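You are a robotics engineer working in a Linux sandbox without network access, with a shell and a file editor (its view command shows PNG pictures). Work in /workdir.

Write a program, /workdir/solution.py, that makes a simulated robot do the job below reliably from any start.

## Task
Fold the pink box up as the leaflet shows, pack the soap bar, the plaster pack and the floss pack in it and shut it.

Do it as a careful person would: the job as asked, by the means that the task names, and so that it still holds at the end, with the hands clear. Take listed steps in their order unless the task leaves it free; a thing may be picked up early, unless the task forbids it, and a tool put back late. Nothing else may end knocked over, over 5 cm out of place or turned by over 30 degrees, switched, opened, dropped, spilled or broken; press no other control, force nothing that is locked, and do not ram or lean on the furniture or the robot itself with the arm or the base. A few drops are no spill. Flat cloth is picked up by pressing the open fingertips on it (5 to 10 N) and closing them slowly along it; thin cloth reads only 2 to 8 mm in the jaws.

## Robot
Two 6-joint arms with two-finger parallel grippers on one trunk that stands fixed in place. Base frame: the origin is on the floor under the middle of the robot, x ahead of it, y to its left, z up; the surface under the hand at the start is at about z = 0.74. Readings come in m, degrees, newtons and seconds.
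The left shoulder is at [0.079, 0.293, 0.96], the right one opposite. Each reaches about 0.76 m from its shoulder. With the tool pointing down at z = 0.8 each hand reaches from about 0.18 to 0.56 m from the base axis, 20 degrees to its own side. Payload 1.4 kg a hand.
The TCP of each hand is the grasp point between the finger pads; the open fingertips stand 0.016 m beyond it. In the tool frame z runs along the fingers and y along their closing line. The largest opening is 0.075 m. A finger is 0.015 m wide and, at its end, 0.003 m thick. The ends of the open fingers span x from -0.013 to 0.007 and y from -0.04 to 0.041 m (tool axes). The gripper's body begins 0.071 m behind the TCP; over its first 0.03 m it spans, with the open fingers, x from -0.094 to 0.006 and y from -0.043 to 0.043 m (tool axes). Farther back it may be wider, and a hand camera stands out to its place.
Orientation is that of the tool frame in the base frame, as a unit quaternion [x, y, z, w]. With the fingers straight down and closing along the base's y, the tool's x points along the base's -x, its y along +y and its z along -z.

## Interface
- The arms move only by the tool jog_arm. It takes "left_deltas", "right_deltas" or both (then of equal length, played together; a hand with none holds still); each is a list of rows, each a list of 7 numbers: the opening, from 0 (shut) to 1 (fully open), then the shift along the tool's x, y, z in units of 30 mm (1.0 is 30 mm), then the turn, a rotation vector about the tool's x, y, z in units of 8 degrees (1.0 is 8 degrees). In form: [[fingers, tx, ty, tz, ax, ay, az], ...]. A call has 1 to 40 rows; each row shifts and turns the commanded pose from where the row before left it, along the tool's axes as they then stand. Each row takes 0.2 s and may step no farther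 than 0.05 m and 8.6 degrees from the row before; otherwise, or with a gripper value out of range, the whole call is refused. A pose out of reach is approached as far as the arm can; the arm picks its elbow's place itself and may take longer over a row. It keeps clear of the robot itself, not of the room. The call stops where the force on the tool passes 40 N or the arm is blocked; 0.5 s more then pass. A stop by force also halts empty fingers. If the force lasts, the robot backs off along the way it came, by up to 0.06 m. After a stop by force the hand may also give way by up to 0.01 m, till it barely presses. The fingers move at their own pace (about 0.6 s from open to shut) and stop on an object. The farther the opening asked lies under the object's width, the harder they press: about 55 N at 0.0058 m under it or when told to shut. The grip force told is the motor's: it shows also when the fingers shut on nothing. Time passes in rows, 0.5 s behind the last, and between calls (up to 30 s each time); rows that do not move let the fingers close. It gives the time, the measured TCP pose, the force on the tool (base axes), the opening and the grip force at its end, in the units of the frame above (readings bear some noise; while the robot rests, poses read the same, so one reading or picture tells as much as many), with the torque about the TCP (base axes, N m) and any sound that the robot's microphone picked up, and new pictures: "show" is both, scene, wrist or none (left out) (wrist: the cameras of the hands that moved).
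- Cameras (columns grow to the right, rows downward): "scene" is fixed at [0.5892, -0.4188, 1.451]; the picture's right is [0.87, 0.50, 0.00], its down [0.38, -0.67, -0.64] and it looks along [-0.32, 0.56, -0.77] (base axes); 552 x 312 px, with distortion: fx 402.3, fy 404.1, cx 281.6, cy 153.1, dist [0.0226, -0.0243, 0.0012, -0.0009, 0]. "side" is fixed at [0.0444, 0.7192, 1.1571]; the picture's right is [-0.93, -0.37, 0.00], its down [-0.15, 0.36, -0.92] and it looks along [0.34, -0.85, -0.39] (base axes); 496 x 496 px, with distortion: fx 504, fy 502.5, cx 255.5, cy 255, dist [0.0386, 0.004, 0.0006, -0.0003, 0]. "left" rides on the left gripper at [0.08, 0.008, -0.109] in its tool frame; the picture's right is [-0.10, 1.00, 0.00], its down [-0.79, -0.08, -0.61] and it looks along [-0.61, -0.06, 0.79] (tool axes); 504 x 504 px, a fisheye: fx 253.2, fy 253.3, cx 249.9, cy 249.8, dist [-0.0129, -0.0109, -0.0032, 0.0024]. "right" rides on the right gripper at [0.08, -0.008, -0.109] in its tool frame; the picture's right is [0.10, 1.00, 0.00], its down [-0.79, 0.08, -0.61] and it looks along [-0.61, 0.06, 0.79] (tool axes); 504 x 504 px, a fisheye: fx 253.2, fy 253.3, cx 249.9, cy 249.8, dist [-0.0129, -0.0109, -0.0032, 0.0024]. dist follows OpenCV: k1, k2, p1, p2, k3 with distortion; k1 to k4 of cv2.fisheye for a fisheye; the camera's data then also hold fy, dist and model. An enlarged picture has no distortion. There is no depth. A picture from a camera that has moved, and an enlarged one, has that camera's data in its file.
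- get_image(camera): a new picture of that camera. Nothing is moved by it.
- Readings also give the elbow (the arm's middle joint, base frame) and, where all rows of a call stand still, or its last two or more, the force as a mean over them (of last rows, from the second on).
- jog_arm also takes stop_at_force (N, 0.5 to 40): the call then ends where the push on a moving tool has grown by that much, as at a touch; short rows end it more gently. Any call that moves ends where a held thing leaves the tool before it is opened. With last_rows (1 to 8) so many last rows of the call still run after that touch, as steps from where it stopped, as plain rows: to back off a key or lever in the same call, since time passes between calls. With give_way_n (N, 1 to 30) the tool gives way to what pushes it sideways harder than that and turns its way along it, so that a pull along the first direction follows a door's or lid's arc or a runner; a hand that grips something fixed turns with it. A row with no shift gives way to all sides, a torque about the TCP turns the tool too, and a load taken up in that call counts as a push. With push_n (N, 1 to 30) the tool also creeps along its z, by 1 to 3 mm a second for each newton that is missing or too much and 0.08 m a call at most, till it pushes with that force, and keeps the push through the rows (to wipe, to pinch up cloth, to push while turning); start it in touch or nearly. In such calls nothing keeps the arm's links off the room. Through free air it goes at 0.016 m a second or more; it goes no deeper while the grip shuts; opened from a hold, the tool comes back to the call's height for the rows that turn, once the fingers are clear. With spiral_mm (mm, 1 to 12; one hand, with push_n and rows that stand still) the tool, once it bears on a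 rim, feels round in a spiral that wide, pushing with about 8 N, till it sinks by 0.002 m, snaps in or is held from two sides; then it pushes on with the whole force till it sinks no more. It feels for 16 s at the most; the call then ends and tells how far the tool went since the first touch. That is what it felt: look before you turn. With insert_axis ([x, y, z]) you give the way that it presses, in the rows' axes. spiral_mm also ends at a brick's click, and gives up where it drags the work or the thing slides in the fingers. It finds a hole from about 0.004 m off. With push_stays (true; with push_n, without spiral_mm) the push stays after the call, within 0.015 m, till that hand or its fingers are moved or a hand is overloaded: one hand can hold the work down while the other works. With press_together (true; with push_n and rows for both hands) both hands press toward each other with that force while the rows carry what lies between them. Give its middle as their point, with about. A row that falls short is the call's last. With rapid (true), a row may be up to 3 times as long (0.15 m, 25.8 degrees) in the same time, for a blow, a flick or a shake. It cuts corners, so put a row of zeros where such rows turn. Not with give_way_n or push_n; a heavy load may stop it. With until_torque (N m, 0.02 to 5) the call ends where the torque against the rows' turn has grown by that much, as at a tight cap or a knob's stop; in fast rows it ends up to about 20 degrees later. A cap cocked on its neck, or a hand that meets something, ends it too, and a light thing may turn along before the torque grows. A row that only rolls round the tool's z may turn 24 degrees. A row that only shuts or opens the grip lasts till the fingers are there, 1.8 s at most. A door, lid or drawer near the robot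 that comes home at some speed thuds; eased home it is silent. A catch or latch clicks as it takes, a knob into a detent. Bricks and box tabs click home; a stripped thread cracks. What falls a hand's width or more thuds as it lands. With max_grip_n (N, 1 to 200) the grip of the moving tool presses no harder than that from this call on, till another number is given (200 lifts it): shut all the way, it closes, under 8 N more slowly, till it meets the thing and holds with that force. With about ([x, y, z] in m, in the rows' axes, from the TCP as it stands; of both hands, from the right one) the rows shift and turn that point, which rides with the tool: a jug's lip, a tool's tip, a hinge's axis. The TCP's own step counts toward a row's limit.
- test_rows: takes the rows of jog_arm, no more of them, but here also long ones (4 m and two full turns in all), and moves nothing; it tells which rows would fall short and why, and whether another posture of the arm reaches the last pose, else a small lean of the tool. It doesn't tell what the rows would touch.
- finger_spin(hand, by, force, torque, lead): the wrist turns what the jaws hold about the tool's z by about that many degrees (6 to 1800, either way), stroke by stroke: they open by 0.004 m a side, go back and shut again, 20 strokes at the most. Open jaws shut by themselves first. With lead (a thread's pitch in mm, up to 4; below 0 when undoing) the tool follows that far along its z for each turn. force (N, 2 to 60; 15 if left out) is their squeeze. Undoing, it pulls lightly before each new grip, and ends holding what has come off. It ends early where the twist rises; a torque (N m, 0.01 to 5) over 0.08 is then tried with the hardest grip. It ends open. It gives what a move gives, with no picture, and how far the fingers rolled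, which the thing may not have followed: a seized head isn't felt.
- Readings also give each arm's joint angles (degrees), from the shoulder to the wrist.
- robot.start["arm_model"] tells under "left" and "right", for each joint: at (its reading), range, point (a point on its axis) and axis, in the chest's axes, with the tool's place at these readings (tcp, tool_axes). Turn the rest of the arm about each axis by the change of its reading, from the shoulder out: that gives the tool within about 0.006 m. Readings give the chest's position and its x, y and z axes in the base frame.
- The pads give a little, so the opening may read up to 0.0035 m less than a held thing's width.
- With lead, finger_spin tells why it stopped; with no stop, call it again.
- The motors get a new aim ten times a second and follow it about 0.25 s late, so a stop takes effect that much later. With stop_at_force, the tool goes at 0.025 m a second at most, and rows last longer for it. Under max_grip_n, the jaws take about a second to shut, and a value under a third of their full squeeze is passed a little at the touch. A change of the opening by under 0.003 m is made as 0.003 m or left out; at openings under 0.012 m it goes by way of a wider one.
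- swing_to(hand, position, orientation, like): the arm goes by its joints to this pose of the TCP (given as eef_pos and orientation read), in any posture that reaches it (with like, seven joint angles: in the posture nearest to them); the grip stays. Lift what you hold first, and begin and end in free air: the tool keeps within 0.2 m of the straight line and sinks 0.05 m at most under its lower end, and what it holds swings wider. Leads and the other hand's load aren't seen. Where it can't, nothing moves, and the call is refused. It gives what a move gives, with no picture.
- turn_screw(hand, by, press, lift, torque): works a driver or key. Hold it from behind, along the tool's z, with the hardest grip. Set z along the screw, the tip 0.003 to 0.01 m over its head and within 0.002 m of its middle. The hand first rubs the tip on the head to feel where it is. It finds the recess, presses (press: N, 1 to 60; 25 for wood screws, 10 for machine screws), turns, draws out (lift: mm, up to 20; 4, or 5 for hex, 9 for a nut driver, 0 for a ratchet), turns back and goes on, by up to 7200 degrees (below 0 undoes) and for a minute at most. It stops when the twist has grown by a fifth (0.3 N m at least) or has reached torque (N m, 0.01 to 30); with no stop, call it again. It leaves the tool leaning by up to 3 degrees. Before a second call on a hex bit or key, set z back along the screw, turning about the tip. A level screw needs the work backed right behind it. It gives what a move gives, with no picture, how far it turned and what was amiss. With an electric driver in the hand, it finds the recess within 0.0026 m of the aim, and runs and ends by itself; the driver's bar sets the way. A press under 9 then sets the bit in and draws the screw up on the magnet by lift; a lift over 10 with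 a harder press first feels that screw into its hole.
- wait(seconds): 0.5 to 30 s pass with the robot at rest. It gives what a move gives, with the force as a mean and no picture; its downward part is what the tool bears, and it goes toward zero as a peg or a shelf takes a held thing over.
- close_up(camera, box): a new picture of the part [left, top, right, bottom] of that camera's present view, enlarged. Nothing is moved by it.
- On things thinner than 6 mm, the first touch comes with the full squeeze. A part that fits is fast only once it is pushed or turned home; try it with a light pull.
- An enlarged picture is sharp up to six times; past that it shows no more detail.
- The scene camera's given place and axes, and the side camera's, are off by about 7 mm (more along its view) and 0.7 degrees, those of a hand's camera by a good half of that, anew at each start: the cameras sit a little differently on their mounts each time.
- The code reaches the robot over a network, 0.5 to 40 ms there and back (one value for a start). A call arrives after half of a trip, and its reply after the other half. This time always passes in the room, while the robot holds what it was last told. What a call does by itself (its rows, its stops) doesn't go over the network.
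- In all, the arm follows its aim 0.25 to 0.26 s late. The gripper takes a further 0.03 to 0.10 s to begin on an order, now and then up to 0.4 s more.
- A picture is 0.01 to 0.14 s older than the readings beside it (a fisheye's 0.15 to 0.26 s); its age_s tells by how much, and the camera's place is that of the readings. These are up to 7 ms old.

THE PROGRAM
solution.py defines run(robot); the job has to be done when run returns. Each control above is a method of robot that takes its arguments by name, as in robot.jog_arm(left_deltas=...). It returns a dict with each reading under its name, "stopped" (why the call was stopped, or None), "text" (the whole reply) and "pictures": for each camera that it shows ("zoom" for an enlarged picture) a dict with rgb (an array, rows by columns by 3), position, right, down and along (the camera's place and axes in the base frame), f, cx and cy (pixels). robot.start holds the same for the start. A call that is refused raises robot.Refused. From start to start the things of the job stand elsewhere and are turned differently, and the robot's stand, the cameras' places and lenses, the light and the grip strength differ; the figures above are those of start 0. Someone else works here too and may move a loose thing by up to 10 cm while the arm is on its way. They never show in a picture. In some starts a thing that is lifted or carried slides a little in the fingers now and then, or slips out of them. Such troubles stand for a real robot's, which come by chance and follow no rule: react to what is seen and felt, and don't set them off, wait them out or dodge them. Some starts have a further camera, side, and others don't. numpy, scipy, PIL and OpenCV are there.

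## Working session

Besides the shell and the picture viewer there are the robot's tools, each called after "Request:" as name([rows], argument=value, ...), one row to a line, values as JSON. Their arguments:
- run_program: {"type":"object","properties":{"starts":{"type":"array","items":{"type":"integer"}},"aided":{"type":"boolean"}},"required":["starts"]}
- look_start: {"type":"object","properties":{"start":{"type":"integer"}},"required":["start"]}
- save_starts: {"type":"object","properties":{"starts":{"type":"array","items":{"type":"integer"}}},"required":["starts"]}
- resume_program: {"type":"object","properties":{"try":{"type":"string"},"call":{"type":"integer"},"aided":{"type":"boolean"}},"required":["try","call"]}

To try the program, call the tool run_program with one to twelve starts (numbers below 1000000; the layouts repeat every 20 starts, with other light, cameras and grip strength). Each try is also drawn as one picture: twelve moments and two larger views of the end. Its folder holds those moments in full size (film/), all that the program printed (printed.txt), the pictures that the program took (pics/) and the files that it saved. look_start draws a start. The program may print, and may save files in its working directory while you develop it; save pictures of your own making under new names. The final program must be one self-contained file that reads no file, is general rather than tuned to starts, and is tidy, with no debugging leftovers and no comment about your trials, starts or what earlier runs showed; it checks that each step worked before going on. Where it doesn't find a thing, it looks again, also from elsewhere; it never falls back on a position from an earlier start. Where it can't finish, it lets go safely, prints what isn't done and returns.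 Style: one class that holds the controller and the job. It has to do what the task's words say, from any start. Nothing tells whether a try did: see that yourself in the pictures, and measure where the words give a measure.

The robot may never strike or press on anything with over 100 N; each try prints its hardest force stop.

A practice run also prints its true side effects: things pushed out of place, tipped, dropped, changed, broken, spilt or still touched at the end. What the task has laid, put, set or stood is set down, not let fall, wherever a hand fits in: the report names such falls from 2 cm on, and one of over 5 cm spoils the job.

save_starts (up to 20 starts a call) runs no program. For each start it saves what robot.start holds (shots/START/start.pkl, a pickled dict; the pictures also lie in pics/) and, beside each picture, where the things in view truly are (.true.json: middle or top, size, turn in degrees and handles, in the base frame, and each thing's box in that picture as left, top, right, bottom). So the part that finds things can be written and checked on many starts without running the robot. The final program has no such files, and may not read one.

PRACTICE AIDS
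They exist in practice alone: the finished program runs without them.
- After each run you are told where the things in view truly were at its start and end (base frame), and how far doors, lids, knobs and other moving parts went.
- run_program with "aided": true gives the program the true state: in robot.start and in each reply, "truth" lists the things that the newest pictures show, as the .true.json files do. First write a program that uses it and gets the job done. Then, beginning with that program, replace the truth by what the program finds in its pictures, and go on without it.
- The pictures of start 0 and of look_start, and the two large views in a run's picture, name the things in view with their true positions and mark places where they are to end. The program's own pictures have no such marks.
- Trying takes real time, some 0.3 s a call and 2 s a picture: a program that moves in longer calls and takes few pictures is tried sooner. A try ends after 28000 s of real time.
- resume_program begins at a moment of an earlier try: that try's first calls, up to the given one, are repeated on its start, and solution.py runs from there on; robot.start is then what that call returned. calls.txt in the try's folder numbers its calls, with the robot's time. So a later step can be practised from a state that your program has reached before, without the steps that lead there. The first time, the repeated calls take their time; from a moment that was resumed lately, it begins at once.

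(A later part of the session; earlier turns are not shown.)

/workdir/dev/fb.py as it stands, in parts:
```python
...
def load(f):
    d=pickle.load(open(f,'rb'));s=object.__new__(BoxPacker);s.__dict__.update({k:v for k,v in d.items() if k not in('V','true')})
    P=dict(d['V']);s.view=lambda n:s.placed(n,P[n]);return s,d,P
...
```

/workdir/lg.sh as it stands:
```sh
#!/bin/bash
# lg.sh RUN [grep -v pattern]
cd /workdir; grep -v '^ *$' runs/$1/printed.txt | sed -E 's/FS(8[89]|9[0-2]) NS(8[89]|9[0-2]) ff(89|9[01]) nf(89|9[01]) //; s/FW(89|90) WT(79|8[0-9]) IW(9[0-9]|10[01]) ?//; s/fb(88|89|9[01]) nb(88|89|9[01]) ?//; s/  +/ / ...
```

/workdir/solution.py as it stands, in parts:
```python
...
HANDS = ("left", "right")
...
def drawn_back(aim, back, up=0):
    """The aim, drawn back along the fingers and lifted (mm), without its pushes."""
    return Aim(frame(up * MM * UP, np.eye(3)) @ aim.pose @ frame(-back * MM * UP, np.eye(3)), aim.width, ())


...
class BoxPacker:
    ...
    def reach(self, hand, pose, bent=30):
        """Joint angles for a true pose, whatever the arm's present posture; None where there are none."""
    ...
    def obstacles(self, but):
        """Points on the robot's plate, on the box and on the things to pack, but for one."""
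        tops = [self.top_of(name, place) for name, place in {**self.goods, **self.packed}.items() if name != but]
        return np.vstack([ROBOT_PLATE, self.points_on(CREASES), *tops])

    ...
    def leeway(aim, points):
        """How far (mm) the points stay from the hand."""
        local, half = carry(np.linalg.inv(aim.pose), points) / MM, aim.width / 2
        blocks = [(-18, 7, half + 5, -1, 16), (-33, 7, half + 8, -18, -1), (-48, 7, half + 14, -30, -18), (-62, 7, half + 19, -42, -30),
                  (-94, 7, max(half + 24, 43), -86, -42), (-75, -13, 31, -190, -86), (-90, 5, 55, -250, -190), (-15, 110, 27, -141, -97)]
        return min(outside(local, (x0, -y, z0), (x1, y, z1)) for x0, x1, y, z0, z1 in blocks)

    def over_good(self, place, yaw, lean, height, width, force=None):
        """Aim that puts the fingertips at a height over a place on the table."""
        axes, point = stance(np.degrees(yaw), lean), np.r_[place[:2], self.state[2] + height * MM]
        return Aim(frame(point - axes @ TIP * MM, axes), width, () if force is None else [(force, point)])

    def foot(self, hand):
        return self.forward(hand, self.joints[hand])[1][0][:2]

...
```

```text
truly, at the start (base frame, m): pink box middle [0.288, 0.081, 0.741], turned 23.0 degrees; soap bar middle [0.502, 0.191, 0.75], turned -96.0 degrees; pink box inside top [0.287, 0.083, 0.743], turned 23.0 degrees; plaster pack middle [0.505, 0.039, 0.749], turned -98.0 degrees; floss pack middle [0.453, -0.12, 0.749], turned -66.0 degrees; pink box inner wall middle [0.352, -0.067, 0.741], turned to -0.0 degrees (shut 90.0, open 0.0); pink box wall top middle [0.341, -0.042, 0.741], turned to -0.0 degrees (shut 90.0, open 0.0); pink box front wall middle [0.33, -0.016, 0.741], turned to -0.0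 degrees (shut 90.0, open 0.0); pink box left front ear middle [0.229, -0.061, 0.741], turned to -0.0 degrees (shut 90.0, open 0.0); pink box right back ear middle [0.347, 0.222, 0.741], turned to 0.0 degrees (shut 90.0, open 0.0); pink box right side middle [0.39, 0.126, 0.741], turned to 0.0 degrees (shut 90.0, open 0.0); pink box right front ear middle [0.432, 0.027, 0.741], turned to -0.0 degrees (shut 90.0, open 0.0); pink box back wall middle [0.245, 0.179, 0.741], turned to -0.0 degrees (shut 90.0, open 0.0); pink box right lid wing middle [0.297, 0.315, 0.741], turned to 0.0 degrees (shut 90.0, open 0.0); pink box left side middle [0.186, 0.037, 0.741], turned to 0.0 degrees (shut 90.0, open 0.0); pink box lid middle [0.205, 0.271, 0.741], turned to -0.0 degrees (shut 90.0, open 0.0)
truly, at the end (base frame, m): pink box middle [0.347, -0.038, 0.741], turned 0.0 degrees; soap bar middle [0.343, 0.003, 0.753], turned -1.0 degrees; pink box inside top [0.347, -0.036, 0.743], turned 0.0 degrees; plaster pack middle [0.312, -0.064, 0.752], turned 0.0 degrees; floss pack middle [0.384, -0.067, 0.752], turned -179.0 degrees; thread guard middle [0.323, -0.387, 0.756], turned 0.0 degrees; thread guard middle [0.237, -0.387, 0.762], turned 0.0 degrees; guard board middle [0.28, -0.43, 0.752], turned -90.0 degrees; thread guard middle [0.323, -0.473, 0.756], turned 0.0 degrees; thread guard middle [0.237, -0.473, 0.762], turned 0.0 degrees; spare wheel middle [0.44, -0.37, 0.752], turned 0.0 degrees; spare wheel middle [0.44, -0.495, 0.752], turned 0.0 degrees; pink box wall top middle [0.347, -0.116, 0.791], turned to 80.1 degrees (shut 90.0, open 0.0); pink box left front ear middle [0.29, -0.116, 0.766], turned to 89.6 degrees (shut 90.0, open 0.0); pink box front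 wall middle [0.347, -0.12, 0.766], turned to 89.5 degrees (shut 90.0, open 0.0); pink box inner wall middle [0.347, -0.113, 0.768], turned to 98.9 degrees (shut 90.0, open 0.0)
truly, parts that move: pink box inner wall turns from 90 (shut) to 0 (open) degrees: -0 at the start, -0 to 125.6 on the way, 98.9 at the end; pink box wall top turns from 90 (shut) to 0 (open) degrees: -0 at the start, -0.6 to 81.9 on the way, 80.1 at the end; pink box front wall turns from 90 (shut) to 0 (open) degrees: -0 at the start, -0.1 to 90.8 on the way, 89.5 at the end; pink box left front ear turns from 90 (shut) to 0 (open) degrees: -0 at the start, -4.1 to 166.9 on the way, 89.6 at the end; pink box right back ear turns from 90 (shut) to 0 (open) degrees: 0 at the start, -1 to 163.4 on the way, 89.5 at the end; pink box right side turns from 90 (shut) to 0 (open) degrees: 0 at the start, 0 to 134.7 on the way, 91.1 at the end; pink box right front ear turns from 90 (shut) to 0 (open) degrees: -0 at the start, -1 to 165.7 on the way, 89.6 at the end; pink box back wall turns from 90 (shut) to 0 (open) degrees: -0 at the start, -0.5 to 90.7 on the way, 87.6 at the end

start 88: the program ran to its end; ended at 1340 s after 821 calls; force stops 0; side effects: none; picture: runs/078_start88/film.png
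truly, at the start (base frame, m): pink box middle [0.388, 0.067, 0.741], turned -7.0 degrees; soap bar middle [0.6, 0.198, 0.75], turned -83.0 degrees; pink box inside top [0.388, 0.069, 0.743], turned -7.0 degrees; plaster pack middle [0.589, 0.036, 0.749], turned -93.0 degrees; floss pack middle [0.52, -0.118, 0.749], turned 55.0 degrees; pink box back wall middle [0.4, 0.173, 0.741], turned to -0.0 degrees (shut 90.0, open 0.0); pink box left back ear middle [0.29, 0.185, 0.741], turned to 0.0 degrees (shut 90.0, open 0.0); pink box lid middle [0.412, 0.273, 0.741], turned to 0.0 degrees (shut 90.0, open 0.0); pink box left lid wing middle [0.312, 0.288, 0.741], turned to 0.0 degrees (shut 90.0, open 0.0); pink box left side middle [0.278, 0.08, 0.741], turned to 0.0 degrees (shut 90.0, open 0.0); pink box inner wall middle [0.37, -0.093, 0.741], turned to 0.0 degrees (shut 90.0, open 0.0); pink box right back ear middle [0.51, 0.16, 0.741], turned to 0.0 degrees (shut 90.0, open 0.0); pink box wall top middle [0.373, -0.066, 0.741], turned to -0.0 degrees (shut 90.0, open 0.0); pink box right lid wing middle [0.512, 0.265, 0.741], turned to 0.0 degrees (shut 90.0, open 0.0); pink box left front ear middle [0.265, -0.027, 0.741], turned to -0.0 degrees (shut 90.0, open 0.0); pink box front wall middle [0.376, -0.038, 0.741], turned to -0.0 degrees (shut 90.0, open 0.0)
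truly, at the end (base frame, m): pink box middle [0.367, -0.044, 0.741], turned -1.0 degrees; soap bar middle [0.364, -0.002, 0.753], turned 0.0 degrees; pink box inside top [0.367, -0.042, 0.743], turned -1.0 degrees; plaster pack middle [0.328, -0.067, 0.752], turned -2.0 degrees; floss pack middle [0.4, -0.075, 0.752], turned -1.0 degrees; thread guard middle [0.337, -0.387, 0.762], turned 0.0 degrees; thread guard middle [0.337, -0.473, 0.762], turned 0.0 degrees; guard board middle [0.38, -0.43, 0.752], turned -90.0 degrees; thread guard middle [0.423, -0.387, 0.756], turned 0.0 degrees; thread guard middle [0.423, -0.473, 0.756], turned 0.0 degrees; pink box wall top middle [0.365, -0.122, 0.791], turned to 79.7 degrees (shut 90.0, open 0.0); pink box left front ear middle [0.308, -0.121, 0.766], turned to 89.6 degrees (shut 90.0, open 0.0); pink box front wall middle [0.365, -0.126, 0.766], turned to 89.5 degrees (shut 90.0, open 0.0); pink box inner wall middle [0.365, -0.119, 0.768], turned to 99.3 degrees (shut 90.0, open 0.0); pink box lid flap middle [0.365, -0.114, 0.764], turned to 84.9 degrees (shut 90.0, open 0.0); spare wheel middle [0.54, -0.37, 0.752], turned 0.0 degrees
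truly, parts that move: pink box back wall turns from 90 (shut) to 0 (open) degrees: -0 at the start, -1.2 to 90.7 on the way, 87.6 at the end; pink box left back ear turns from 90 (shut) to 0 (open) degrees: 0 at the start, -2.9 to 161.4 on the way, 89.8 at the end; pink box lid turns from 90 (shut) to 0 (open) degrees: 0 at the start, -0.4 to 94.9 on the way, 94.9 at the end; pink box left lid wing turns from 90 (shut) to 0 (open) degrees: 0 at the start, 0 to 156.6 on the way, 91.2 at the end; pink box left side turns from 90 (shut) to 0 (open) degrees: 0 at the start, 0 to 135.9 on the way, 89.7 at the end; pink box inner wall turns from 90 (shut) to 0 (open) degrees: 0 at the start, 0 to 126.6 on the way, 99.3 at the end; pink box right back ear turns from 90 (shut) to 0 (open) degrees: 0 at the start, -1.8 to 166.9 on the way, 89.6 at the end; pink box wall top turns from 90 (shut) to 0 (open) degrees: -0 at the start, -0.4 to 80.4 on the way, 79.7 at the end

start 89: the program ran to its end; ended at 1316 s after 821 calls; force stops 0; side effects: none; picture: runs/078_start89/film.png
truly, at the start (base frame, m): pink box middle [0.413, -0.05, 0.741], turned 0.0 degrees; soap bar middle [0.602, 0.194, 0.75], turned -98.0 degrees; pink box inside top [0.413, -0.048, 0.743], turned 0.0 degrees; plaster pack middle [0.596, 0.064, 0.749], turned -96.0 degrees; floss pack middle [0.607, -0.034, 0.749], turned -93.0 degrees; pink box left side middle [0.302, -0.05, 0.741], turned to 0.0 degrees (shut 90.0, open 0.0); pink box left front ear middle [0.302, -0.158, 0.741], turned to -0.0 degrees (shut 90.0, open 0.0); pink box front wall middle [0.413, -0.156, 0.741], turned to -0.0 degrees (shut 90.0, open 0.0); pink box wall top middle [0.413, -0.184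, 0.741], turned to -0.0 degrees (shut 90.0, open 0.0); pink box left lid wing middle [0.312, 0.16, 0.741], turned to 0.0 degrees (shut 90.0, open 0.0); pink box left back ear middle [0.302, 0.056, 0.741], turned to 0.0 degrees (shut 90.0, open 0.0); pink box inner wall middle [0.413, -0.212, 0.741], turned to 0.0 degrees (shut 90.0, open 0.0); pink box lid middle [0.413, 0.157, 0.741], turned to 0.0 degrees (shut 90.0, open 0.0); pink box back wall middle [0.413, 0.056, 0.741], turned to -0.0 degrees (shut 90.0, open 0.0); pink box right side middle [0.524, -0.05, 0.741], turned to 0.0 degrees (shut 90.0, open 0.0); pink box lid flap middle [0.412, 0.254, 0.741], turned to 0.0 degrees (shut 90.0, open 0.0)
truly, at the end (base frame, m): pink box middle [0.359, -0.042, 0.741], turned -1.0 degrees; soap bar middle [0.357, 0.001, 0.753], turned -1.0 degrees; pink box inside top [0.359, -0.041, 0.743], turned -1.0 degrees; plaster pack middle [0.323, -0.071, 0.752], turned -1.0 degrees; floss pack middle [0.397, -0.071, 0.752], turned -90.0 degrees; thread guard middle [0.337, -0.387, 0.762], turned 0.0 degrees; thread guard middle [0.337, -0.473, 0.762], turned 0.0 degrees; guard board middle [0.38, -0.43, 0.752], turned -90.0 degrees; thread guard middle [0.423, -0.387, 0.756], turned 0.0 degrees; thread guard middle [0.423, -0.473, 0.756], turned 0.0 degrees; pink box wall top middle [0.358, -0.121, 0.791], turned to 79.8 degrees (shut 90.0, open 0.0); pink box left front ear middle [0.3, -0.12, 0.766], turned to 89.6 degrees (shut 90.0, open 0.0); pink box front wall middle [0.358, -0.124, 0.766], turned to 89.5 degrees (shut 90.0, open 0.0); pink box inner wall middle [0.358, -0.117, 0.768], turned to 99.2 degrees (shut 90.0, open 0.0); pink box lid flap middle [0.358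, -0.112, 0.764], turned to 84.9 degrees (shut 90.0, open 0.0); spare wheel middle [0.54, -0.37, 0.752], turned 0.0 degrees
truly, parts that move: pink box left side turns from 90 (shut) to 0 (open) degrees: 0 at the start, 0 to 137 on the way, 89.7 at the end; pink box left front ear turns from 90 (shut) to 0 (open) degrees: -0 at the start, -5.1 to 166.3 on the way, 89.6 at the end; pink box front wall turns from 90 (shut) to 0 (open) degrees: -0 at the start, -0.1 to 90.8 on the way, 89.5 at the end; pink box wall top turns from 90 (shut) to 0 (open) degrees: -0 at the start, -0.3 to 80.5 on the way, 79.8 at the end; pink box left lid wing turns from 90 (shut) to 0 (open) degrees: 0 at the start, 0 to 158.2 on the way, 92 at the end; pink box left back ear turns from 90 (shut) to 0 (open) degrees: 0 at the start, -5.1 to 160.5 on the way, 89.7 at the end; pink box inner wall turns from 90 (shut) to 0 (open) degrees: 0 at the start, 0 to 125.8 on the way, 99.2 at the end; pink box lid turns from 90 (shut) to 0 (open) degrees: 0 at the start, -0.4 to 94.9 on the way, 94.9 at the end

start 90: the program ran to its end; ended at 251 s after 151 calls; force stops 0; side effects: none; picture: runs/078_start90/film.png
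truly, at the start (base frame, m): pink box middle [0.356, -0.039, 0.741], turned 28.0 degrees; soap bar middle [0.549, 0.044, 0.75], turned -102.0 degrees; pink box inside top [0.356, -0.038, 0.743], turned 28.0 degrees; plaster pack middle [0.561, -0.1, 0.749], turned -90.0 degrees; floss pack middle [0.492, -0.272, 0.749], turned 1.0 degrees; pink box back wall middle [0.306, 0.054, 0.741], turned to -0.0 degrees (shut 90.0, open 0.0); pink box left back ear middle [0.209, 0.002, 0.741], turned to 0.0 degrees (shut 90.0, open 0.0); pink box lid middle [0.259, 0.144, 0.741], turned to -0.0 degrees (shut 90.0, open 0.0); pink box left lid wing middle [0.168, 0.099, 0.741], turned to 0.0 degrees (shut 90.0, open 0.0); pink box left front ear middle [0.309, -0.186, 0.741], turned to -0.0 degrees (shut 90.0, open 0.0); pink box left side middle [0.258, -0.092, 0.741], turned to 0.0 degrees (shut 90.0, open 0.0); pink box wall top middle [0.419, -0.158, 0.741], turned to -0.0 degrees (shut 90.0, open 0.0); pink box inner wall middle [0.432, -0.182, 0.741], turned to -0.0 degrees (shut 90.0, open 0.0); pink box right back ear middle [0.405, 0.106, 0.741], turned to 0.0 degrees (shut 90.0, open 0.0); pink box front wall middle [0.406, -0.133, 0.741], turned to -0.0 degrees (shut 90.0, open 0.0); pink box right lid wing middle [0.346, 0.194, 0.741], turned to 0.0 degrees (shut 90.0, open 0.0)
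truly, at the end (base frame, m): pink box middle [0.36, -0.023, 0.742], turned 23.0 degrees; soap bar middle [0.549, 0.044, 0.75], turned -102.0 degrees; pink box inside top [0.36, -0.022, 0.743], turned 23.0 degrees; plaster pack middle [0.561, -0.1, 0.749], turned -90.0 degrees; floss pack middle [0.492, -0.272, 0.749], turned 1.0 degrees; pink box lid flap middle [0.239, 0.255, 0.741], turned to 0.0 degrees (shut 90.0, open 0.0); thread guard middle [0.287, -0.537, 0.762], turned 0.0 degrees; thread guard middle [0.373, -0.537, 0.756], turned 0.0 degrees; pink box right lid wing middle [0.369, 0.21, 0.742], turned to 0.0 degrees (shut 90.0, open 0.0); pink box left front ear middle [0.301, -0.166, 0.742], turned to 0.0 degrees (shut 90.0, open 0.0); teal t-shirt middle [0.445, 0.513, 0.762], its own corners (two of the hem, then the upper outer ends) [[0.389, 0.467, 0.756], [0.392, 0.499, 0.741], [0.448, 0.484, 0.741], [0.391, 0.616, 0.741]], the middle of its top edge [0.479, 0.528, 0.744], 23% lying open; pink box lid middle [0.278, 0.167, 0.741], turned to -0.0 degrees (shut 90.0, open 0.0); guard board middle [0.33, -0.58, 0.752], turned -90.0 degrees; pink box inner wall middle [0.425, -0.172, 0.742], turned to -0.0 degrees (shut 90.0, open 0.0); pink box wall top middle [0.414, -0.146, 0.742], turned to -0.0 degrees (shut 90.0, open 0.0); spare wheel middle [0.49, -0.52, 0.752], turned 0.0 degrees
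truly, parts that move: pink box back wall turns from 90 (shut) to 0 (open) degrees: -0 at the start, -0 to -0 on the way, -0 at the end; pink box left back ear turns from 90 (shut) to 0 (open) degrees: 0 at the start, 0 to 0 on the way, 0 at the end; pink box lid turns from 90 (shut) to 0 (open) degrees: -0 at the start, -0 to -0 on the way, -0 at the end; pink box left lid wing turns from 90 (shut) to 0 (open) degrees: 0 at the start, 0 to 0 on the way, 0 at the end; pink box left front ear turns from 90 (shut) to 0 (open) degrees: -0 at the start, -0 to -0 on the way, 0 at the end; pink box left side turns from 90 (shut) to 0 (open) degrees: 0 at the start, 0 to 0 on the way, 0 at the end; pink box wall top turns from 90 (shut) to 0 (open) degrees: -0 at the start, -0 to -0 on the way, -0 at the end; pink box inner wall turns from 90 (shut) to 0 (open) degrees: -0 at the start, -0 to -0 on the way, -0 at the end

start 91: the program ran to its end; ended at 1448 s after 897 calls; force stops 0; side effects: none; picture: runs/078_start91/film.png
truly, at the start (base frame, m): pink box middle [0.471, 0.019, 0.741], turned 14.0 degrees; soap bar middle [0.65, 0.125, 0.75], turned -75.0 degrees; pink box inside top [0.471, 0.021, 0.743], turned 14.0 degrees; plaster pack middle [0.661, -0.05, 0.749], turned -90.0 degrees; floss pack middle [0.617, -0.254, 0.749], turned 51.0 degrees; pink box left back ear middle [0.338, 0.095, 0.741], turned to 0.0 degrees (shut 90.0, open 0.0); pink box left lid wing middle [0.322, 0.199, 0.741], turned to 0.0 degrees (shut 90.0, open 0.0); pink box left front ear middle [0.389, -0.112, 0.741], turned to -0.0 degrees (shut 90.0, open 0.0); pink box back wall middle [0.445, 0.122, 0.741], turned to -0.0 degrees (shut 90.0, open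 0.0); pink box lid middle [0.421, 0.22, 0.741], turned to 0.0 degrees (shut 90.0, open 0.0); pink box left side middle [0.363, -0.008, 0.741], turned to 0.0 degrees (shut 90.0, open 0.0); pink box wall top middle [0.504, -0.111, 0.741], turned to -0.0 degrees (shut 90.0, open 0.0); pink box front wall middle [0.497, -0.084, 0.741], turned to -0.0 degrees (shut 90.0, open 0.0); pink box lid flap middle [0.398, 0.314, 0.741], turned to 0.0 degrees (shut 90.0, open 0.0); pink box inner wall middle [0.51, -0.138, 0.741], turned to 0.0 degrees (shut 90.0, open 0.0); pink box right lid wing middle [0.518, 0.248, 0.741], turned to 0.0 degrees (shut 90.0, open 0.0)
truly, at the end (base frame, m): pink box middle [0.399, -0.037, 0.741], turned 0.0 degrees; soap bar middle [0.397, 0.004, 0.753], turned -2.0 degrees; pink box inside top [0.399, -0.035, 0.743], turned 0.0 degrees; plaster pack middle [0.364, -0.065, 0.752], turned 179.0 degrees; floss pack middle [0.434, -0.065, 0.752], turned 0.0 degrees; thread guard middle [0.387, -0.487, 0.762], turned 0.0 degrees; thread guard middle [0.473, -0.487, 0.756], turned 0.0 degrees; thread guard middle [0.387, -0.573, 0.762], turned 0.0 degrees; guard board middle [0.43, -0.53, 0.752], turned -90.0 degrees; pink box wall top middle [0.399, -0.115, 0.791], turned to 78.3 degrees (shut 90.0, open 0.0); pink box left front ear middle [0.341, -0.115, 0.766], turned to 89.6 degrees (shut 90.0, open 0.0); pink box front wall middle [0.399, -0.119, 0.766], turned to 89.6 degrees (shut 90.0, open 0.0); pink box inner wall middle [0.399, -0.112, 0.768], turned to 100.7 degrees (shut 90.0, open 0.0); pink box lid flap middle [0.399, -0.107, 0.764], turned to 84.9 degrees (shut 90.0, open 0.0); thread guard middle [0.473, -0.573, 0.756], turned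 0.0 degrees; pink box right front ear middle [0.456, -0.115, 0.766], turned to 89.6 degrees (shut 90.0, open 0.0)
truly, parts that move: pink box left back ear turns from 90 (shut) to 0 (open) degrees: 0 at the start, -5 to 162.5 on the way, 89.8 at the end; pink box left lid wing turns from 90 (shut) to 0 (open) degrees: 0 at the start, 0 to 156.9 on the way, 91.1 at the end; pink box left front ear turns from 90 (shut) to 0 (open) degrees: -0 at the start, -5 to 165.6 on the way, 89.6 at the end; pink box back wall turns from 90 (shut) to 0 (open) degrees: -0 at the start, -0.5 to 90.7 on the way, 87.6 at the end; pink box lid turns from 90 (shut) to 0 (open) degrees: 0 at the start, -0.3 to 94.9 on the way, 94.9 at the end; pink box left side turns from 90 (shut) to 0 (open) degrees: 0 at the start, 0 to 136.9 on the way, 89.7 at the end; pink box wall top turns from 90 (shut) to 0 (open) degrees: -0 at the start, -0.6 to 80.3 on the way, 78.3 at the end; pink box front wall turns from 90 (shut) to 0 (open) degrees: -0 at the start, -0.1 to 90.8 on the way, 89.6 at the end

start 93: the program ran to its end; ended at 1478 s after 872 calls; force stops 0; side effects: none; picture: runs/078_start93/film.png
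truly, at the start (base frame, m): pink box middle [0.444, -0.187, 0.741], turned 15.0 degrees; soap bar middle [0.65, 0.018, 0.75], turned -101.0 degrees; pink box inside top [0.444, -0.185, 0.743], turned 15.0 degrees; plaster pack middle [0.644, 0.134, 0.749], turned 22.0 degrees; floss pack middle [0.633, -0.109, 0.749], turned -99.0 degrees; pink box left side middle [0.337, -0.217, 0.741], turned to 0.0 degrees (shut 90.0, open 0.0); pink box left back ear middle [0.309, -0.115, 0.741], turned to 0.0 degrees (shut 90.0, open 0.0); pink box left front ear middle [0.366, -0.32, 0.741], turned to -0.0 degrees (shut 90.0, open 0.0); pink box back wall middle [0.416, -0.085, 0.741], turned to -0.0 degrees (shut 90.0, open 0.0); pink box front wall middle [0.472, -0.29, 0.741], turned to -0.0 degrees (shut 90.0, open 0.0); pink box wall top middle [0.48, -0.316, 0.741], turned to -0.0 degrees (shut 90.0, open 0.0); pink box inner wall middle [0.487, -0.343, 0.741], turned to -0.0 degrees (shut 90.0, open 0.0); pink box left lid wing middle [0.291, -0.011, 0.741], turned to 0.0 degrees (shut 90.0, open 0.0); pink box right side middle [0.551, -0.158, 0.741], turned to 0.0 degrees (shut 90.0, open 0.0); pink box lid middle [0.389, 0.013, 0.741], turned to -0.0 degrees (shut 90.0, open 0.0); pink box right back ear middle [0.523, -0.056, 0.741], turned to 0.0 degrees (shut 90.0, open 0.0)
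truly, at the end (base frame, m): pink box middle [0.393, -0.028, 0.741], turned 1.0 degrees; soap bar middle [0.388, 0.01, 0.753], turned -177.0 degrees; pink box inside top [0.393, -0.026, 0.743], turned 1.0 degrees; plaster pack middle [0.362, -0.05, 0.752], turned 2.0 degrees; floss pack middle [0.434, -0.056, 0.752], turned -88.0 degrees; thread guard middle [0.387, -0.537, 0.762], turned 0.0 degrees; pink box wall top middle [0.395, -0.106, 0.791], turned to 82.1 degrees (shut 90.0, open 0.0); pink box left front ear middle [0.338, -0.107, 0.766], turned to 89.6 degrees (shut 90.0, open 0.0); thread guard middle [0.473, -0.537, 0.756], turned 0.0 degrees; pink box front wall middle [0.395, -0.109, 0.766], turned to 89.5 degrees (shut 90.0, open 0.0); pink box inner wall middle [0.395, -0.102, 0.767], turned to 97.0 degrees (shut 90.0, open 0.0); pink box lid flap middle [0.395, -0.098, 0.764], turned to 84.9 degrees (shut 90.0, open 0.0); guard board middle [0.43, -0.58, 0.752], turned -90.0 degrees; thread guard middle [0.387, -0.623, 0.762], turned 0.0 degrees; pink box right front ear middle [0.452, -0.105, 0.766], turned to 89.6 degrees (shut 90.0, open 0.0); teal t-shirt middle [0.545, 0.513, 0.762], its own corners (two of the hem, then the upper outer ends) [[0.489, 0.467, 0.756], [0.492, 0.499, 0.741], [0.548, 0.484, 0.741], [0.491, 0.616, 0.741]], the middle of its top edge [0.579, 0.528, 0.744], 23% lying open
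truly, parts that move: pink box left side turns from 90 (shut) to 0 (open) degrees: 0 at the start, 0 to 137 on the way, 89.7 at the end; pink box left back ear turns from 90 (shut) to 0 (open) degrees: 0 at the start, -5.1 to 164.2 on the way, 89.7 at the end; pink box left front ear turns from 90 (shut) to 0 (open) degrees: -0 at the start, -5.1 to 165.3 on the way, 89.6 at the end; pink box back wall turns from 90 (shut) to 0 (open) degrees: -0 at the start, -0.7 to 90.7 on the way, 87.6 at the end; pink box front wall turns from 90 (shut) to 0 (open) degrees: -0 at the start, -0.1 to 90.7 on the way, 89.5 at the end; pink box wall top turns from 90 (shut) to 0 (open) degrees: -0 at the start, -0.4 to 84.1 on the way, 82.1 at the end; pink box inner wall turns from 90 (shut) to 0 (open) degrees: -0 at the start, -0 to 126.9 on the way, 97 at the end; pink box left lid wing turns from 90 (shut) to 0 (open) degrees: 0 at the start, 0 to 158.5 on the way, 91.8 at the end

start 96: the program ran to its end; ended at 1371 s after 858 calls; force stops 0; side effects: none; picture: runs/078_start96/film.png
truly, at the start (base frame, m): pink box middle [0.351, 0.019, 0.741], turned 18.0 degrees; soap bar middle [0.552, 0.071, 0.75], turned -108.0 degrees; pink box inside top [0.351, 0.021, 0.743], turned 18.0 degrees; plaster pack middle [0.556, -0.09, 0.749], turned -88.0 degrees; floss pack middle [0.468, -0.211, 0.749], turned -110.0 degrees; pink box back wall middle [0.319, 0.121, 0.741], turned to -0.0 degrees (shut 90.0, open 0.0); pink box inner wall middle [0.401, -0.135, 0.741], turned to -0.0 degrees (shut 90.0, open 0.0); pink box wall top middle [0.392, -0.108, 0.741], turned to -0.0 degrees (shut 90.0, open 0.0); pink box left front ear middle [0.278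, -0.117, 0.741], turned to -0.0 degrees (shut 90.0, open 0.0); pink box left back ear middle [0.213, 0.086, 0.741], turned to 0.0 degrees (shut 90.0, open 0.0); pink box front wall middle [0.384, -0.082, 0.741], turned to -0.0 degrees (shut 90.0, open 0.0); pink box right back ear middle [0.425, 0.154, 0.741], turned to 0.0 degrees (shut 90.0, open 0.0); pink box left side middle [0.245, -0.015, 0.741], turned to 0.0 degrees (shut 90.0, open 0.0); pink box lid middle [0.288, 0.217, 0.741], turned to -0.0 degrees (shut 90.0, open 0.0); pink box right side middle [0.457, 0.053, 0.741], turned to 0.0 degrees (shut 90.0, open 0.0); pink box left lid wing middle [0.191, 0.189, 0.741], turned to 0.0 degrees (shut 90.0, open 0.0)
truly, at the end (base frame, m): pink box middle [0.358, -0.041, 0.741], turned -1.0 degrees; soap bar middle [0.354, 0.0, 0.753], turned -2.0 degrees; pink box inside top [0.358, -0.039, 0.743], turned -1.0 degrees; plaster pack middle [0.322, -0.069, 0.752], turned 179.0 degrees; floss pack middle [0.393, -0.071, 0.752], turned 179.0 degrees; thread guard middle [0.287, -0.487, 0.762], turned 0.0 degrees; thread guard middle [0.373, -0.487, 0.756], turned 0.0 degrees; guard board middle [0.33, -0.53, 0.752], turned -90.0 degrees; thread guard middle [0.287, -0.573, 0.762], turned 0.0 degrees; pink box wall top middle [0.357, -0.119, 0.791], turned to 79.7 degrees (shut 90.0, open 0.0); thread guard middle [0.373, -0.573, 0.756], turned 0.0 degrees; pink box left front ear middle [0.3, -0.119, 0.766], turned to 89.6 degrees (shut 90.0, open 0.0); spare wheel middle [0.49, -0.47, 0.752], turned 0.0 degrees; pink box front wall middle [0.357, -0.123, 0.766], turned to 89.5 degrees (shut 90.0, open 0.0); pink box inner wall middle [0.357, -0.116, 0.768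], turned to 99.3 degrees (shut 90.0, open 0.0); teal t-shirt middle [0.445, 0.563, 0.762], its own corners (two of the hem, then the upper outer ends) [[0.389, 0.517, 0.756], [0.392, 0.549, 0.741], [0.448, 0.534, 0.741], [0.391, 0.666, 0.741]], the middle of its top edge [0.479, 0.578, 0.744], 23% lying open
truly, parts that move: pink box back wall turns from 90 (shut) to 0 (open) degrees: -0 at the start, -0.7 to 90.7 on the way, 87.6 at the end; pink box inner wall turns from 90 (shut) to 0 (open) degrees: -0 at the start, -0.1 to 126.5 on the way, 99.3 at the end; pink box wall top turns from 90 (shut) to 0 (open) degrees: -0 at the start, -0.3 to 80.7 on the way, 79.7 at the end; pink box left front ear turns from 90 (shut) to 0 (open) degrees: -0 at the start, -5 to 162.2 on the way, 89.6 at the end; pink box left back ear turns from 90 (shut) to 0 (open) degrees: 0 at the start, -5 to 163.5 on the way, 89.8 at the end; pink box front wall turns from 90 (shut) to 0 (open) degrees: -0 at the start, -0.1 to 90.7 on the way, 89.5 at the end; pink box right back ear turns from 90 (shut) to 0 (open) degrees: 0 at the start, -2.2 to 165.7 on the way, 89.5 at the end; pink box left side turns from 90 (shut) to 0 (open) degrees: 0 at the start, 0 to 136.9 on the way, 89.7 at the end

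start 98: the program ran to its end; ended at 1260 s after 775 calls; force stops 0; side effects: none; picture: runs/078_start98/film.png
truly, at the start (base frame, m): pink box middle [0.352, 0.038, 0.741], turned 6.0 degrees; soap bar middle [0.553, 0.132, 0.75], turned -90.0 degrees; pink box inside top [0.352, 0.039, 0.743], turned 6.0 degrees; plaster pack middle [0.556, 0.004, 0.749], turned -99.0 degrees; floss pack middle [0.537, -0.106, 0.749], turned -109.0 degrees; pink box wall top middle [0.366, -0.096, 0.741], turned to -0.0 degrees (shut 90.0, open 0.0); pink box inner wall middle [0.368, -0.123, 0.741], turned to 0.0 degrees (shut 90.0, open 0.0); pink box front wall middle [0.363, -0.068, 0.741], turned to -0.0 degrees (shut 90.0, open 0.0); pink box left front ear middle [0.252, -0.081, 0.741], turned to -0.0 degrees (shut 90.0, open 0.0); pink box back wall middle [0.341, 0.143, 0.741], turned to -0.0 degrees (shut 90.0, open 0.0); pink box left side middle [0.241, 0.026, 0.741], turned to 0.0 degrees (shut 90.0, open 0.0); pink box right front ear middle [0.473, -0.058, 0.741], turned to -0.0 degrees (shut 90.0, open 0.0); pink box left back ear middle [0.23, 0.131, 0.741], turned to 0.0 degrees (shut 90.0, open 0.0); pink box lid middle [0.33, 0.244, 0.741], turned to 0.0 degrees (shut 90.0, open 0.0); pink box right back ear middle [0.451, 0.154, 0.741], turned to 0.0 degrees (shut 90.0, open 0.0); pink box left lid wing middle [0.23, 0.237, 0.741], turned to 0.0 degrees (shut 90.0, open 0.0)
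truly, at the end (base frame, m): pink box middle [0.37, -0.035, 0.741], turned 1.0 degrees; soap bar middle [0.365, 0.005, 0.753], turned 2.0 degrees; pink box inside top [0.37, -0.034, 0.743], turned 1.0 degrees; plaster pack middle [0.335, -0.065, 0.752], turned -179.0 degrees; floss pack middle [0.404, -0.063, 0.752], turned -179.0 degrees; thread guard middle [0.287, -0.437, 0.762], turned 0.0 degrees; thread guard middle [0.373, -0.437, 0.756], turned 0.0 degrees; guard board middle [0.33, -0.48, 0.752], turned -90.0 degrees; thread guard middle [0.287, -0.523, 0.762], turned 0.0 degrees; thread guard middle [0.373, -0.523, 0.756], turned 0.0 degrees; spare wheel middle [0.49, -0.42, 0.752], turned 0.0 degrees; pink box wall top middle [0.371, -0.114, 0.791], turned to 79.8 degrees (shut 90.0, open 0.0); pink box left front ear middle [0.313, -0.115, 0.766], turned to 89.6 degrees (shut 90.0, open 0.0); pink box front wall middle [0.371, -0.117, 0.766], turned to 89.5 degrees (shut 90.0, open 0.0); pink box inner wall middle [0.371, -0.11, 0.768], turned to 99.2 degrees (shut 90.0, open 0.0); pink box lid flap middle [0.371, -0.105, 0.764], turned to 84.9 degrees (shut 90.0, open 0.0)
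truly, parts that move: pink box wall top turns from 90 (shut) to 0 (open) degrees: -0 at the start, -0 to 80.7 on the way, 79.8 at the end; pink box inner wall turns from 90 (shut) to 0 (open) degrees: 0 at the start, -0.1 to 126 on the way, 99.2 at the end; pink box front wall turns from 90 (shut) to 0 (open) degrees: -0 at the start, -0.1 to 90.7 on the way, 89.5 at the end; pink box left front ear turns from 90 (shut) to 0 (open) degrees: -0 at the start, -2.5 to 165.3 on the way, 89.6 at the end; pink box back wall turns from 90 (shut) to 0 (open) degrees: -0 at the start, -1.5 to 90.7 on the way, 87.6 at the end; pink box left side turns from 90 (shut) to 0 (open) degrees: 0 at the start, 0 to 135.7 on the way, 89.7 at the end; pink box right front ear turns from 90 (shut) to 0 (open) degrees: -0 at the start, -1 to 166.2 on the way, 89.6 at the end; pink box left back ear turns from 90 (shut) to 0 (open) degrees: 0 at the start, -2.5 to 166.3 on the way, 89.8 at the end

start 99: the program ran to its end; ended at 1309 s after 822 calls; force stops 0; side effects: none; picture: runs/078_start99/film.png
truly, at the start (base frame, m): pink box middle [0.319, 0.059, 0.741], turned 11.0 degrees; soap bar middle [0.499, 0.205, 0.75], turned 111.0 degrees; pink box inside top [0.319, 0.061, 0.743], turned 11.0 degrees; plaster pack middle [0.512, 0.072, 0.749], turned -91.0 degrees; floss pack middle [0.508, -0.044, 0.749], turned -74.0 degrees; pink box inner wall middle [0.349, -0.1, 0.741], turned to 0.0 degrees (shut 90.0, open 0.0); pink box wall top middle [0.344, -0.073, 0.741], turned to -0.0 degrees (shut 90.0, open 0.0); pink box front wall middle [0.339, -0.045, 0.741], turned to -0.0 degrees (shut 90.0, open 0.0); pink box left front ear middle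 [0.23, -0.067, 0.741], turned to -0.0 degrees (shut 90.0, open 0.0); pink box back wall middle [0.299, 0.164, 0.741], turned to -0.0 degrees (shut 90.0, open 0.0); pink box right front ear middle [0.448, -0.025, 0.741], turned to -0.0 degrees (shut 90.0, open 0.0); pink box left back ear middle [0.19, 0.142, 0.741], turned to 0.0 degrees (shut 90.0, open 0.0); pink box lid middle [0.28, 0.263, 0.741], turned to 0.0 degrees (shut 90.0, open 0.0); pink box right back ear middle [0.408, 0.184, 0.741], turned to 0.0 degrees (shut 90.0, open 0.0); pink box left side middle [0.21, 0.038, 0.741], turned to 0.0 degrees (shut 90.0, open 0.0); pink box left lid wing middle [0.18, 0.247, 0.741], turned to 0.0 degrees (shut 90.0, open 0.0)
truly, at the end (base frame, m): pink box middle [0.348, -0.027, 0.741], turned 1.0 degrees; soap bar middle [0.346, 0.013, 0.753], turned -179.0 degrees; pink box inside top [0.348, -0.026, 0.743], turned 1.0 degrees; plaster pack middle [0.308, -0.058, 0.752], turned 2.0 degrees; floss pack middle [0.386, -0.054, 0.752], turned -177.0 degrees; thread guard middle [0.323, -0.387, 0.756], turned 0.0 degrees; thread guard middle [0.237, -0.387, 0.762], turned 0.0 degrees; guard board middle [0.28, -0.43, 0.752], turned -90.0 degrees; thread guard middle [0.323, -0.473, 0.756], turned 0.0 degrees; thread guard middle [0.237, -0.473, 0.762], turned 0.0 degrees; spare wheel middle [0.44, -0.37, 0.752], turned 0.0 degrees; spare wheel middle [0.44, -0.495, 0.752], turned 0.0 degrees; pink box wall top middle [0.349, -0.106, 0.791], turned to 78.5 degrees (shut 90.0, open 0.0); pink box left front ear middle [0.292, -0.107, 0.766], turned to 89.6 degrees (shut 90.0, open 0.0); pink box front wall middle [0.35, -0.109, 0.766], turned to 89.5 degrees (shut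 90.0, open 0.0); pink box inner wall middle [0.349, -0.102, 0.768], turned to 100.5 degrees (shut 90.0, open 0.0)
truly, parts that move: pink box inner wall turns from 90 (shut) to 0 (open) degrees: 0 at the start, -0.2 to 126.9 on the way, 100.5 at the end; pink box wall top turns from 90 (shut) to 0 (open) degrees: -0 at the start, -0 to 80.6 on the way, 78.5 at the end; pink box front wall turns from 90 (shut) to 0 (open) degrees: -0 at the start, -0.1 to 90.9 on the way, 89.5 at the end; pink box left front ear turns from 90 (shut) to 0 (open) degrees: -0 at the start, -4.4 to 167.1 on the way, 89.6 at the end; pink box back wall turns from 90 (shut) to 0 (open) degrees: -0 at the start, -1.2 to 90.7 on the way, 87.6 at the end; pink box right front ear turns from 90 (shut) to 0 (open) degrees: -0 at the start, -2.7 to 171 on the way, 89.6 at the end; pink box left back ear turns from 90 (shut) to 0 (open) degrees: 0 at the start, -4.4 to 164.6 on the way, 89.7 at the end; pink box lid turns from 90 (shut) to 0 (open) degrees: 0 at the start, -0.3 to 94.9 on the way, 94.9 at the end
```

```bash
cd /workdir; for n in 81 82 84 86 88 89 90 91 93 96 98 99; do echo "== $n"; W=170 ./lg.sh 078_start$n | grep -v 'held thing' | grep -E 'MISHAP|Mishap|find_box|DONE' | head -14; done
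```

```text
== 81
DONE
== 82
DONE
== 84
1119.1 #710 MISHAP Failed ['raise_back', 'bring_within_reach', 'drag', 'drag', 'drag_path']: box(400 -44 -1.0 t0) fb95 nb94 fw90 nw92 FL60
Mishap: the plaster pack is out of reach.
 find_box #726 err[3.4 6.9 0. ] 0.9 fb-2 IW+2
1175.3 #726 MISHAP Failed ['raise_back', 'bring_within_reach', 'drag', 'drag', 'drag_path']: box(400 -44 -1.0 t0) fb95 nb94 fw90 nw92 FL60
Mishap: the plaster pack is out of reach.
 find_box #742 err[3.3 6.8 0. ] 0.9 fb-2 IW+2
1231.4 #742 MISHAP Failed ['raise_back', 'bring_within_reach', 'drag', 'drag', 'drag_path']: box(400 -44 -1.0 t0) fb95 nb94 fw90 nw92 FL60
Mishap: the plaster pack is out of reach.
 find_box #758 err[3.2 6.9 0. ] 0.9 fb-2 IW+2
1287.6 #758 MISHAP Failed ['raise_back', 'bring_within_reach', 'drag', 'drag', 'drag_path']: box(400 -44 -1.0 t0) fb95 nb94 fw90 nw92 FL60
Mishap: the plaster pack is out of reach.
NOT DONE back
== 86
DONE
== 88
DONE
== 89
DONE
== 90
115.8 #69 MISHAP Failed ['fold_sides', 'make_room', 'drag_blank', 'look', 'look']: box(361 -23 24.0 t0) 
Mishap: the box is not where it was.
 find_box #87 err[-4.6 -6.4 0. ] -1.6
156.7 #93 MISHAP Failed ['fold_sides', 'make_room', 'drag_blank', 'look', 'look']: box(360 -23 24.0 t0) 
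Mishap: the box is not where it was.
 find_box #111 err[-3.4 -6.2 0. ] -1.7
197.4 #117 MISHAP Failed ['fold_sides', 'make_room', 'drag_blank', 'look', 'look']: box(360 -23 23.0 t0) 
Mishap: the box is not where it was.
 find_box #135 err[-4.2 -6.5 0. ] -0.7
238.4 #141 MISHAP Failed ['fold_sides', 'make_room', 'drag_blank', 'look', 'look']: box(360 -23 23.0 t0) 
Mishap: the box is not where it was.
NOT DONE sides
== 91
DONE
== 93
DONE
== 96
DONE
== 98
DONE
== 99
DONE
```

```bash
cd /workdir; W=220 ./lg.sh 078_start90 | sed -n '10,60p'
```

```text
 look #39 right calibrate: m[3] err[-3.2 -7.4 0. ] -1.9 hand[-0.3 -0.7 -0.4]
 look #45 left look_down: m[0] err[-3.5 -5.8 0. ] -1.1 hand[0.7 -0.7 2.4]
 look #48 left look_down: m[2] err[-3.5 -6. 0. ] -1.1 hand[-0.8 -0.7 -0.3]
 look #52 right look_down: m[4] err[-3.4 -6.5 0. ] -1.1 hand[-1.6 0.4 1.7]
 look #55 right look_down: m[3] err[-3.6 -6.4 0. ] -1.1 hand[-1.1 0.4 -0.1]
soap(547 34 78) true(549 44 750 -102 t0) plas(556 -110 -95) true(561 -100 749 -90 t0) flos(483 -281 -1) true(492 -272 749 1 t0)
 82.6 #56 CKPT cal: box(356 -39 28.0 t0) 
 look #62 right drag_blank: m[49, 2] err[-4.3 -6.1 0. ] -1.6 hand[-0.5 -0.7 -0.8]
112.4 #66 drag_blank: R[-23. 0.9 1.3] w69.7 g0 F[3 -3 16] box(361 -23 24.0 t0) right hand out of reach, approached as far as the arm can: row 8 (row 8: the arm would meet the robot's body; short by 0.001 m and 3.0 degree
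 look #69 right drag_blank: m[75, 2] err[-4.9 -5.4 0. ] -1.7 hand[0.1 -0.1 -0.4]
115.8 #69 MISHAP Failed ['fold_sides', 'make_room', 'drag_blank', 'look', 'look']: box(361 -23 24.0 t0) 
Mishap: the box is not where it was.
 find_box #87 err[-4.6 -6.4 0. ] -1.6
153.3 #90 drag_blank: R[-23.8 -1.1 0.9] w69.7 g0 F[2 -1 17] box(360 -23 24.0 t0) right hand out of reach, approached as far as the arm can: row 8 (row 8: the arm would meet the robot's body; short by 0.001 m and 3.0 degr
 look #93 right drag_blank: m[76, 2] err[-4.8 -5. 0. ] -1.6 hand[-0.3 -0.2 -0.5]
156.7 #93 MISHAP Failed ['fold_sides', 'make_room', 'drag_blank', 'look', 'look']: box(360 -23 24.0 t0) 
Mishap: the box is not where it was.
 find_box #111 err[-3.4 -6.2 0. ] -1.7
194.0 #114 drag_blank: R[-23.7 -0.9 0.8] w69.9 g0 F[2 -1 17] box(360 -23 23.0 t0) right hand out of reach, approached as far as the arm can: row 8 (row 8: the arm would meet the robot's body; short by 0.001 m and 3.0 deg
 look #117 right drag_blank: m[74, 2] err[-4.8 -4.8 0. ] -0.7 hand[0. -0. -0.3]
197.4 #117 MISHAP Failed ['fold_sides', 'make_room', 'drag_blank', 'look', 'look']: box(360 -23 23.0 t0) 
Mishap: the box is not where it was.
 find_box #135 err[-4.2 -6.5 0. ] -0.7
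235.0 #138 drag_blank: R[-23.3 -0.8 0.7] w69.9 g0 F[2 -2 16] box(360 -23 23.0 t0) right hand out of reach, approached as far as the arm can: row 9 (row 9: the arm would meet the robot's body; short by 0.001 m and 3.0 deg
 look #141 right drag_blank: m[70, 2] err[-5.1 -5.1 0. ] -0.7 hand[-0.2 -0.3 -0.4]
238.4 #141 MISHAP Failed ['fold_sides', 'make_room', 'drag_blank', 'look', 'look']: box(360 -23 23.0 t0) 
Mishap: the box is not where it was.
NOT DONE sides
```

```bash
cd /workdir; W=200 ./lg.sh 078_start96 | grep -E 'drag_blank|shift|CKPT cal' | head -6; W=200 ./lg.sh 078_start93 | grep -E 'drag_blank|CKPT cal' | head -6;  W=250 ./lg.sh 078_start84 | grep -E 'CKPT lid|drag |soap\(' | head -4; cat > /tmp/d84.py <<'EOF'
import sys,pickle,numpy as np
sys.path.insert(0,'/workdir')
from solution import *
d=pickle.load(open('runs/078_start84/ck_lid.pkl','rb'));s=object.__new__(BoxPacker);s.__dict__.update(d)
s.state[[0,1,3]]=.4034,-.037,0
name='plaster pack';print({k:v*[1000,1000,57.3] for k,v in s.goods.items()},s.row_end,[s.foot(h) for h in HANDS])
start=s.goods[name];ob=s.obstacles(name)
for hand in HANDS:
    out=start[:2]-s.foot(hand)
    for aside in np.radians([0,20,-20,40,-40]):
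        o=''
        for lean in range(20,66,5):
            yaw=np.arctan2(out[1],out[0])+aside
            aim=s.over_good(start,yaw,lean,19,32)
            q=[s.reach(hand,a.pose,0) for a in (aim,drawn_back(aim,-15),drawn_back(aim,-10,15))]
            o+=' %d:%s|%.0f'%(lean,'/'.join('-' if x is None else '%.0f'%np.degrees(x[2]) for x in q),min(s.leeway(drawn_back(aim,0,up),ob) for up in (0,50,100,150)))
        print(hand,round(np.degrees(aside)),o)
EOF
python3 /tmp/d84.py
```

```text
 80.7 #56 CKPT cal: box(351 19 18.0 t0) 
 look #86 left drag_blank: m[2] err[3.2 -0.4 0. ] -0.0 hand[-0.8 -0.3 -1.1]
 look #93 right drag_blank: m[1] err[4.1 1.7 0. ] -0.1 hand[-0.3 -0.6 -0.4]
 shift to [355. -30. 0.]
267.8 #171 shifted: box(351 -31 0.0 t0) NS80 nf-1 nb-1
 shift to [360. -90. 0.]
 82.4 #56 CKPT cal: box(444 -187 15.0 t0) 
 look #62 right drag_blank: m[4] err[2.9 -2.9 0. ] -0.5 hand[-2. 2.1 -0.9]
 look #69 right drag_blank: m[5] err[2.4 -3.1 0. ] -0.3 hand[-0.6 -0.5 -0.3]
soap(655 127 -85) true(652 114 750 -86 t0) plas(666 11 -85) true(661 0 749 -90 t0) flos(660 -97 2) true(661 -110 749 -88 t0)
1097.4 #695 CKPT lid: box(402 -96 -8.0 t0) fb95 nb94 fw90 nw92 FL60
 drag plaster pack to [561. -79. -125.]
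 drag plaster pack to [561. -79. -125.]
{'soap bar': array([655., 127., -85.]), 'plaster pack': array([666.,  11., -85.]), 'floss pack': array([660., -97.,   2.])} 0.6919629290522782 [array([0.1, 0.3]), array([ 0.1, -0.3])]
left 0  20:-/-/-|32 25:-/-/-|30 30:-/-/-|25 35:-/-/-|21 40:-/-/-|21 45:41/29/33|21 50:55/47/50|18 55:64/57/60|9 60:72/65/68|-1 65:77/71/73|1
left 20  20:-/-/-|37 25:-/-/-|34 30:-/-/-|25 35:-/-/-|15 40:-/-/-|5 45:31/-/-|-7 50:48/39/42|-8 55:59/51/54|-9 60:66/60/62|-8 65:72/65/68|-8
left -20  20:-/-/-|36 25:-/-/-|35 30:-/-/-|33 35:-/-/-|31 40:-/-/-|28 45:31/-/-|26 50:48/39/42|17 55:58/51/54|19 60:66/59/62|19 65:72/65/68|16
left 40  20:-/-/-|37 25:-/-/-|31 30:-/-/-|22 35:-/-/-|14 40:-/-/-|5 45:-/-/-|-5 50:-/-/-|-7 55:32/-/-|-8 60:45/36/40|-7 65:52/46/49|-8
left -40  20:-/-/-|41 25:-/-/-|41 30:-/-/-|34 35:-/-/-|23 40:-/-/-|12 45:-/-/-|2 50:-/-/-|1 55:32/-/-|-0 60:44/36/40|-6 65:52/46/49|-6
right 0  20:-/-/-|37 25:-/-/-|31 30:-/-/-|26 35:-/-/-|17 40:-/-/-|9 45:29/-/-|-0 50:48/38/41|1 55:58/50/54|-1 60:66/59/62|-1 65:72/65/68|1
right 20  20:-/-/-|34 25:-/-/-|35 30:-/-/-|33 35:-/-/-|33 40:-/-/-|26 45:-/-/-|19 50:39/25/31|17 55:52/43/46|16 60:60/53/56|17 65:66/59/62|19
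right -20  20:-/-/-|41 25:-/-/-|33 30:-/-/-|24 35:-/-/-|15 40:-/-/-|5 45:-/-/-|-7 50:40/26/31|-8 55:52/43/47|-9 60:60/53/56|-8 65:66/60/63|-8
right 40  20:-/-/-|35 25:-/-/-|37 30:-/-/-|34 35:-/-/-|34 40:-/-/-|26 45:-/-/-|17 50:-/-/-|9 55:-/-/-|2 60:34/-/26|-4 65:44/35/40|-6
right -40  20:-/-/-|35 25:-/-/-|31 30:-/-/-|23 35:-/-/-|14 40:-/-/-|4 45:-/-/-|-6 50:-/-/-|-7 55:-/-/-|-8 60:35/-/28|-8 65:45/37/41|-7
```

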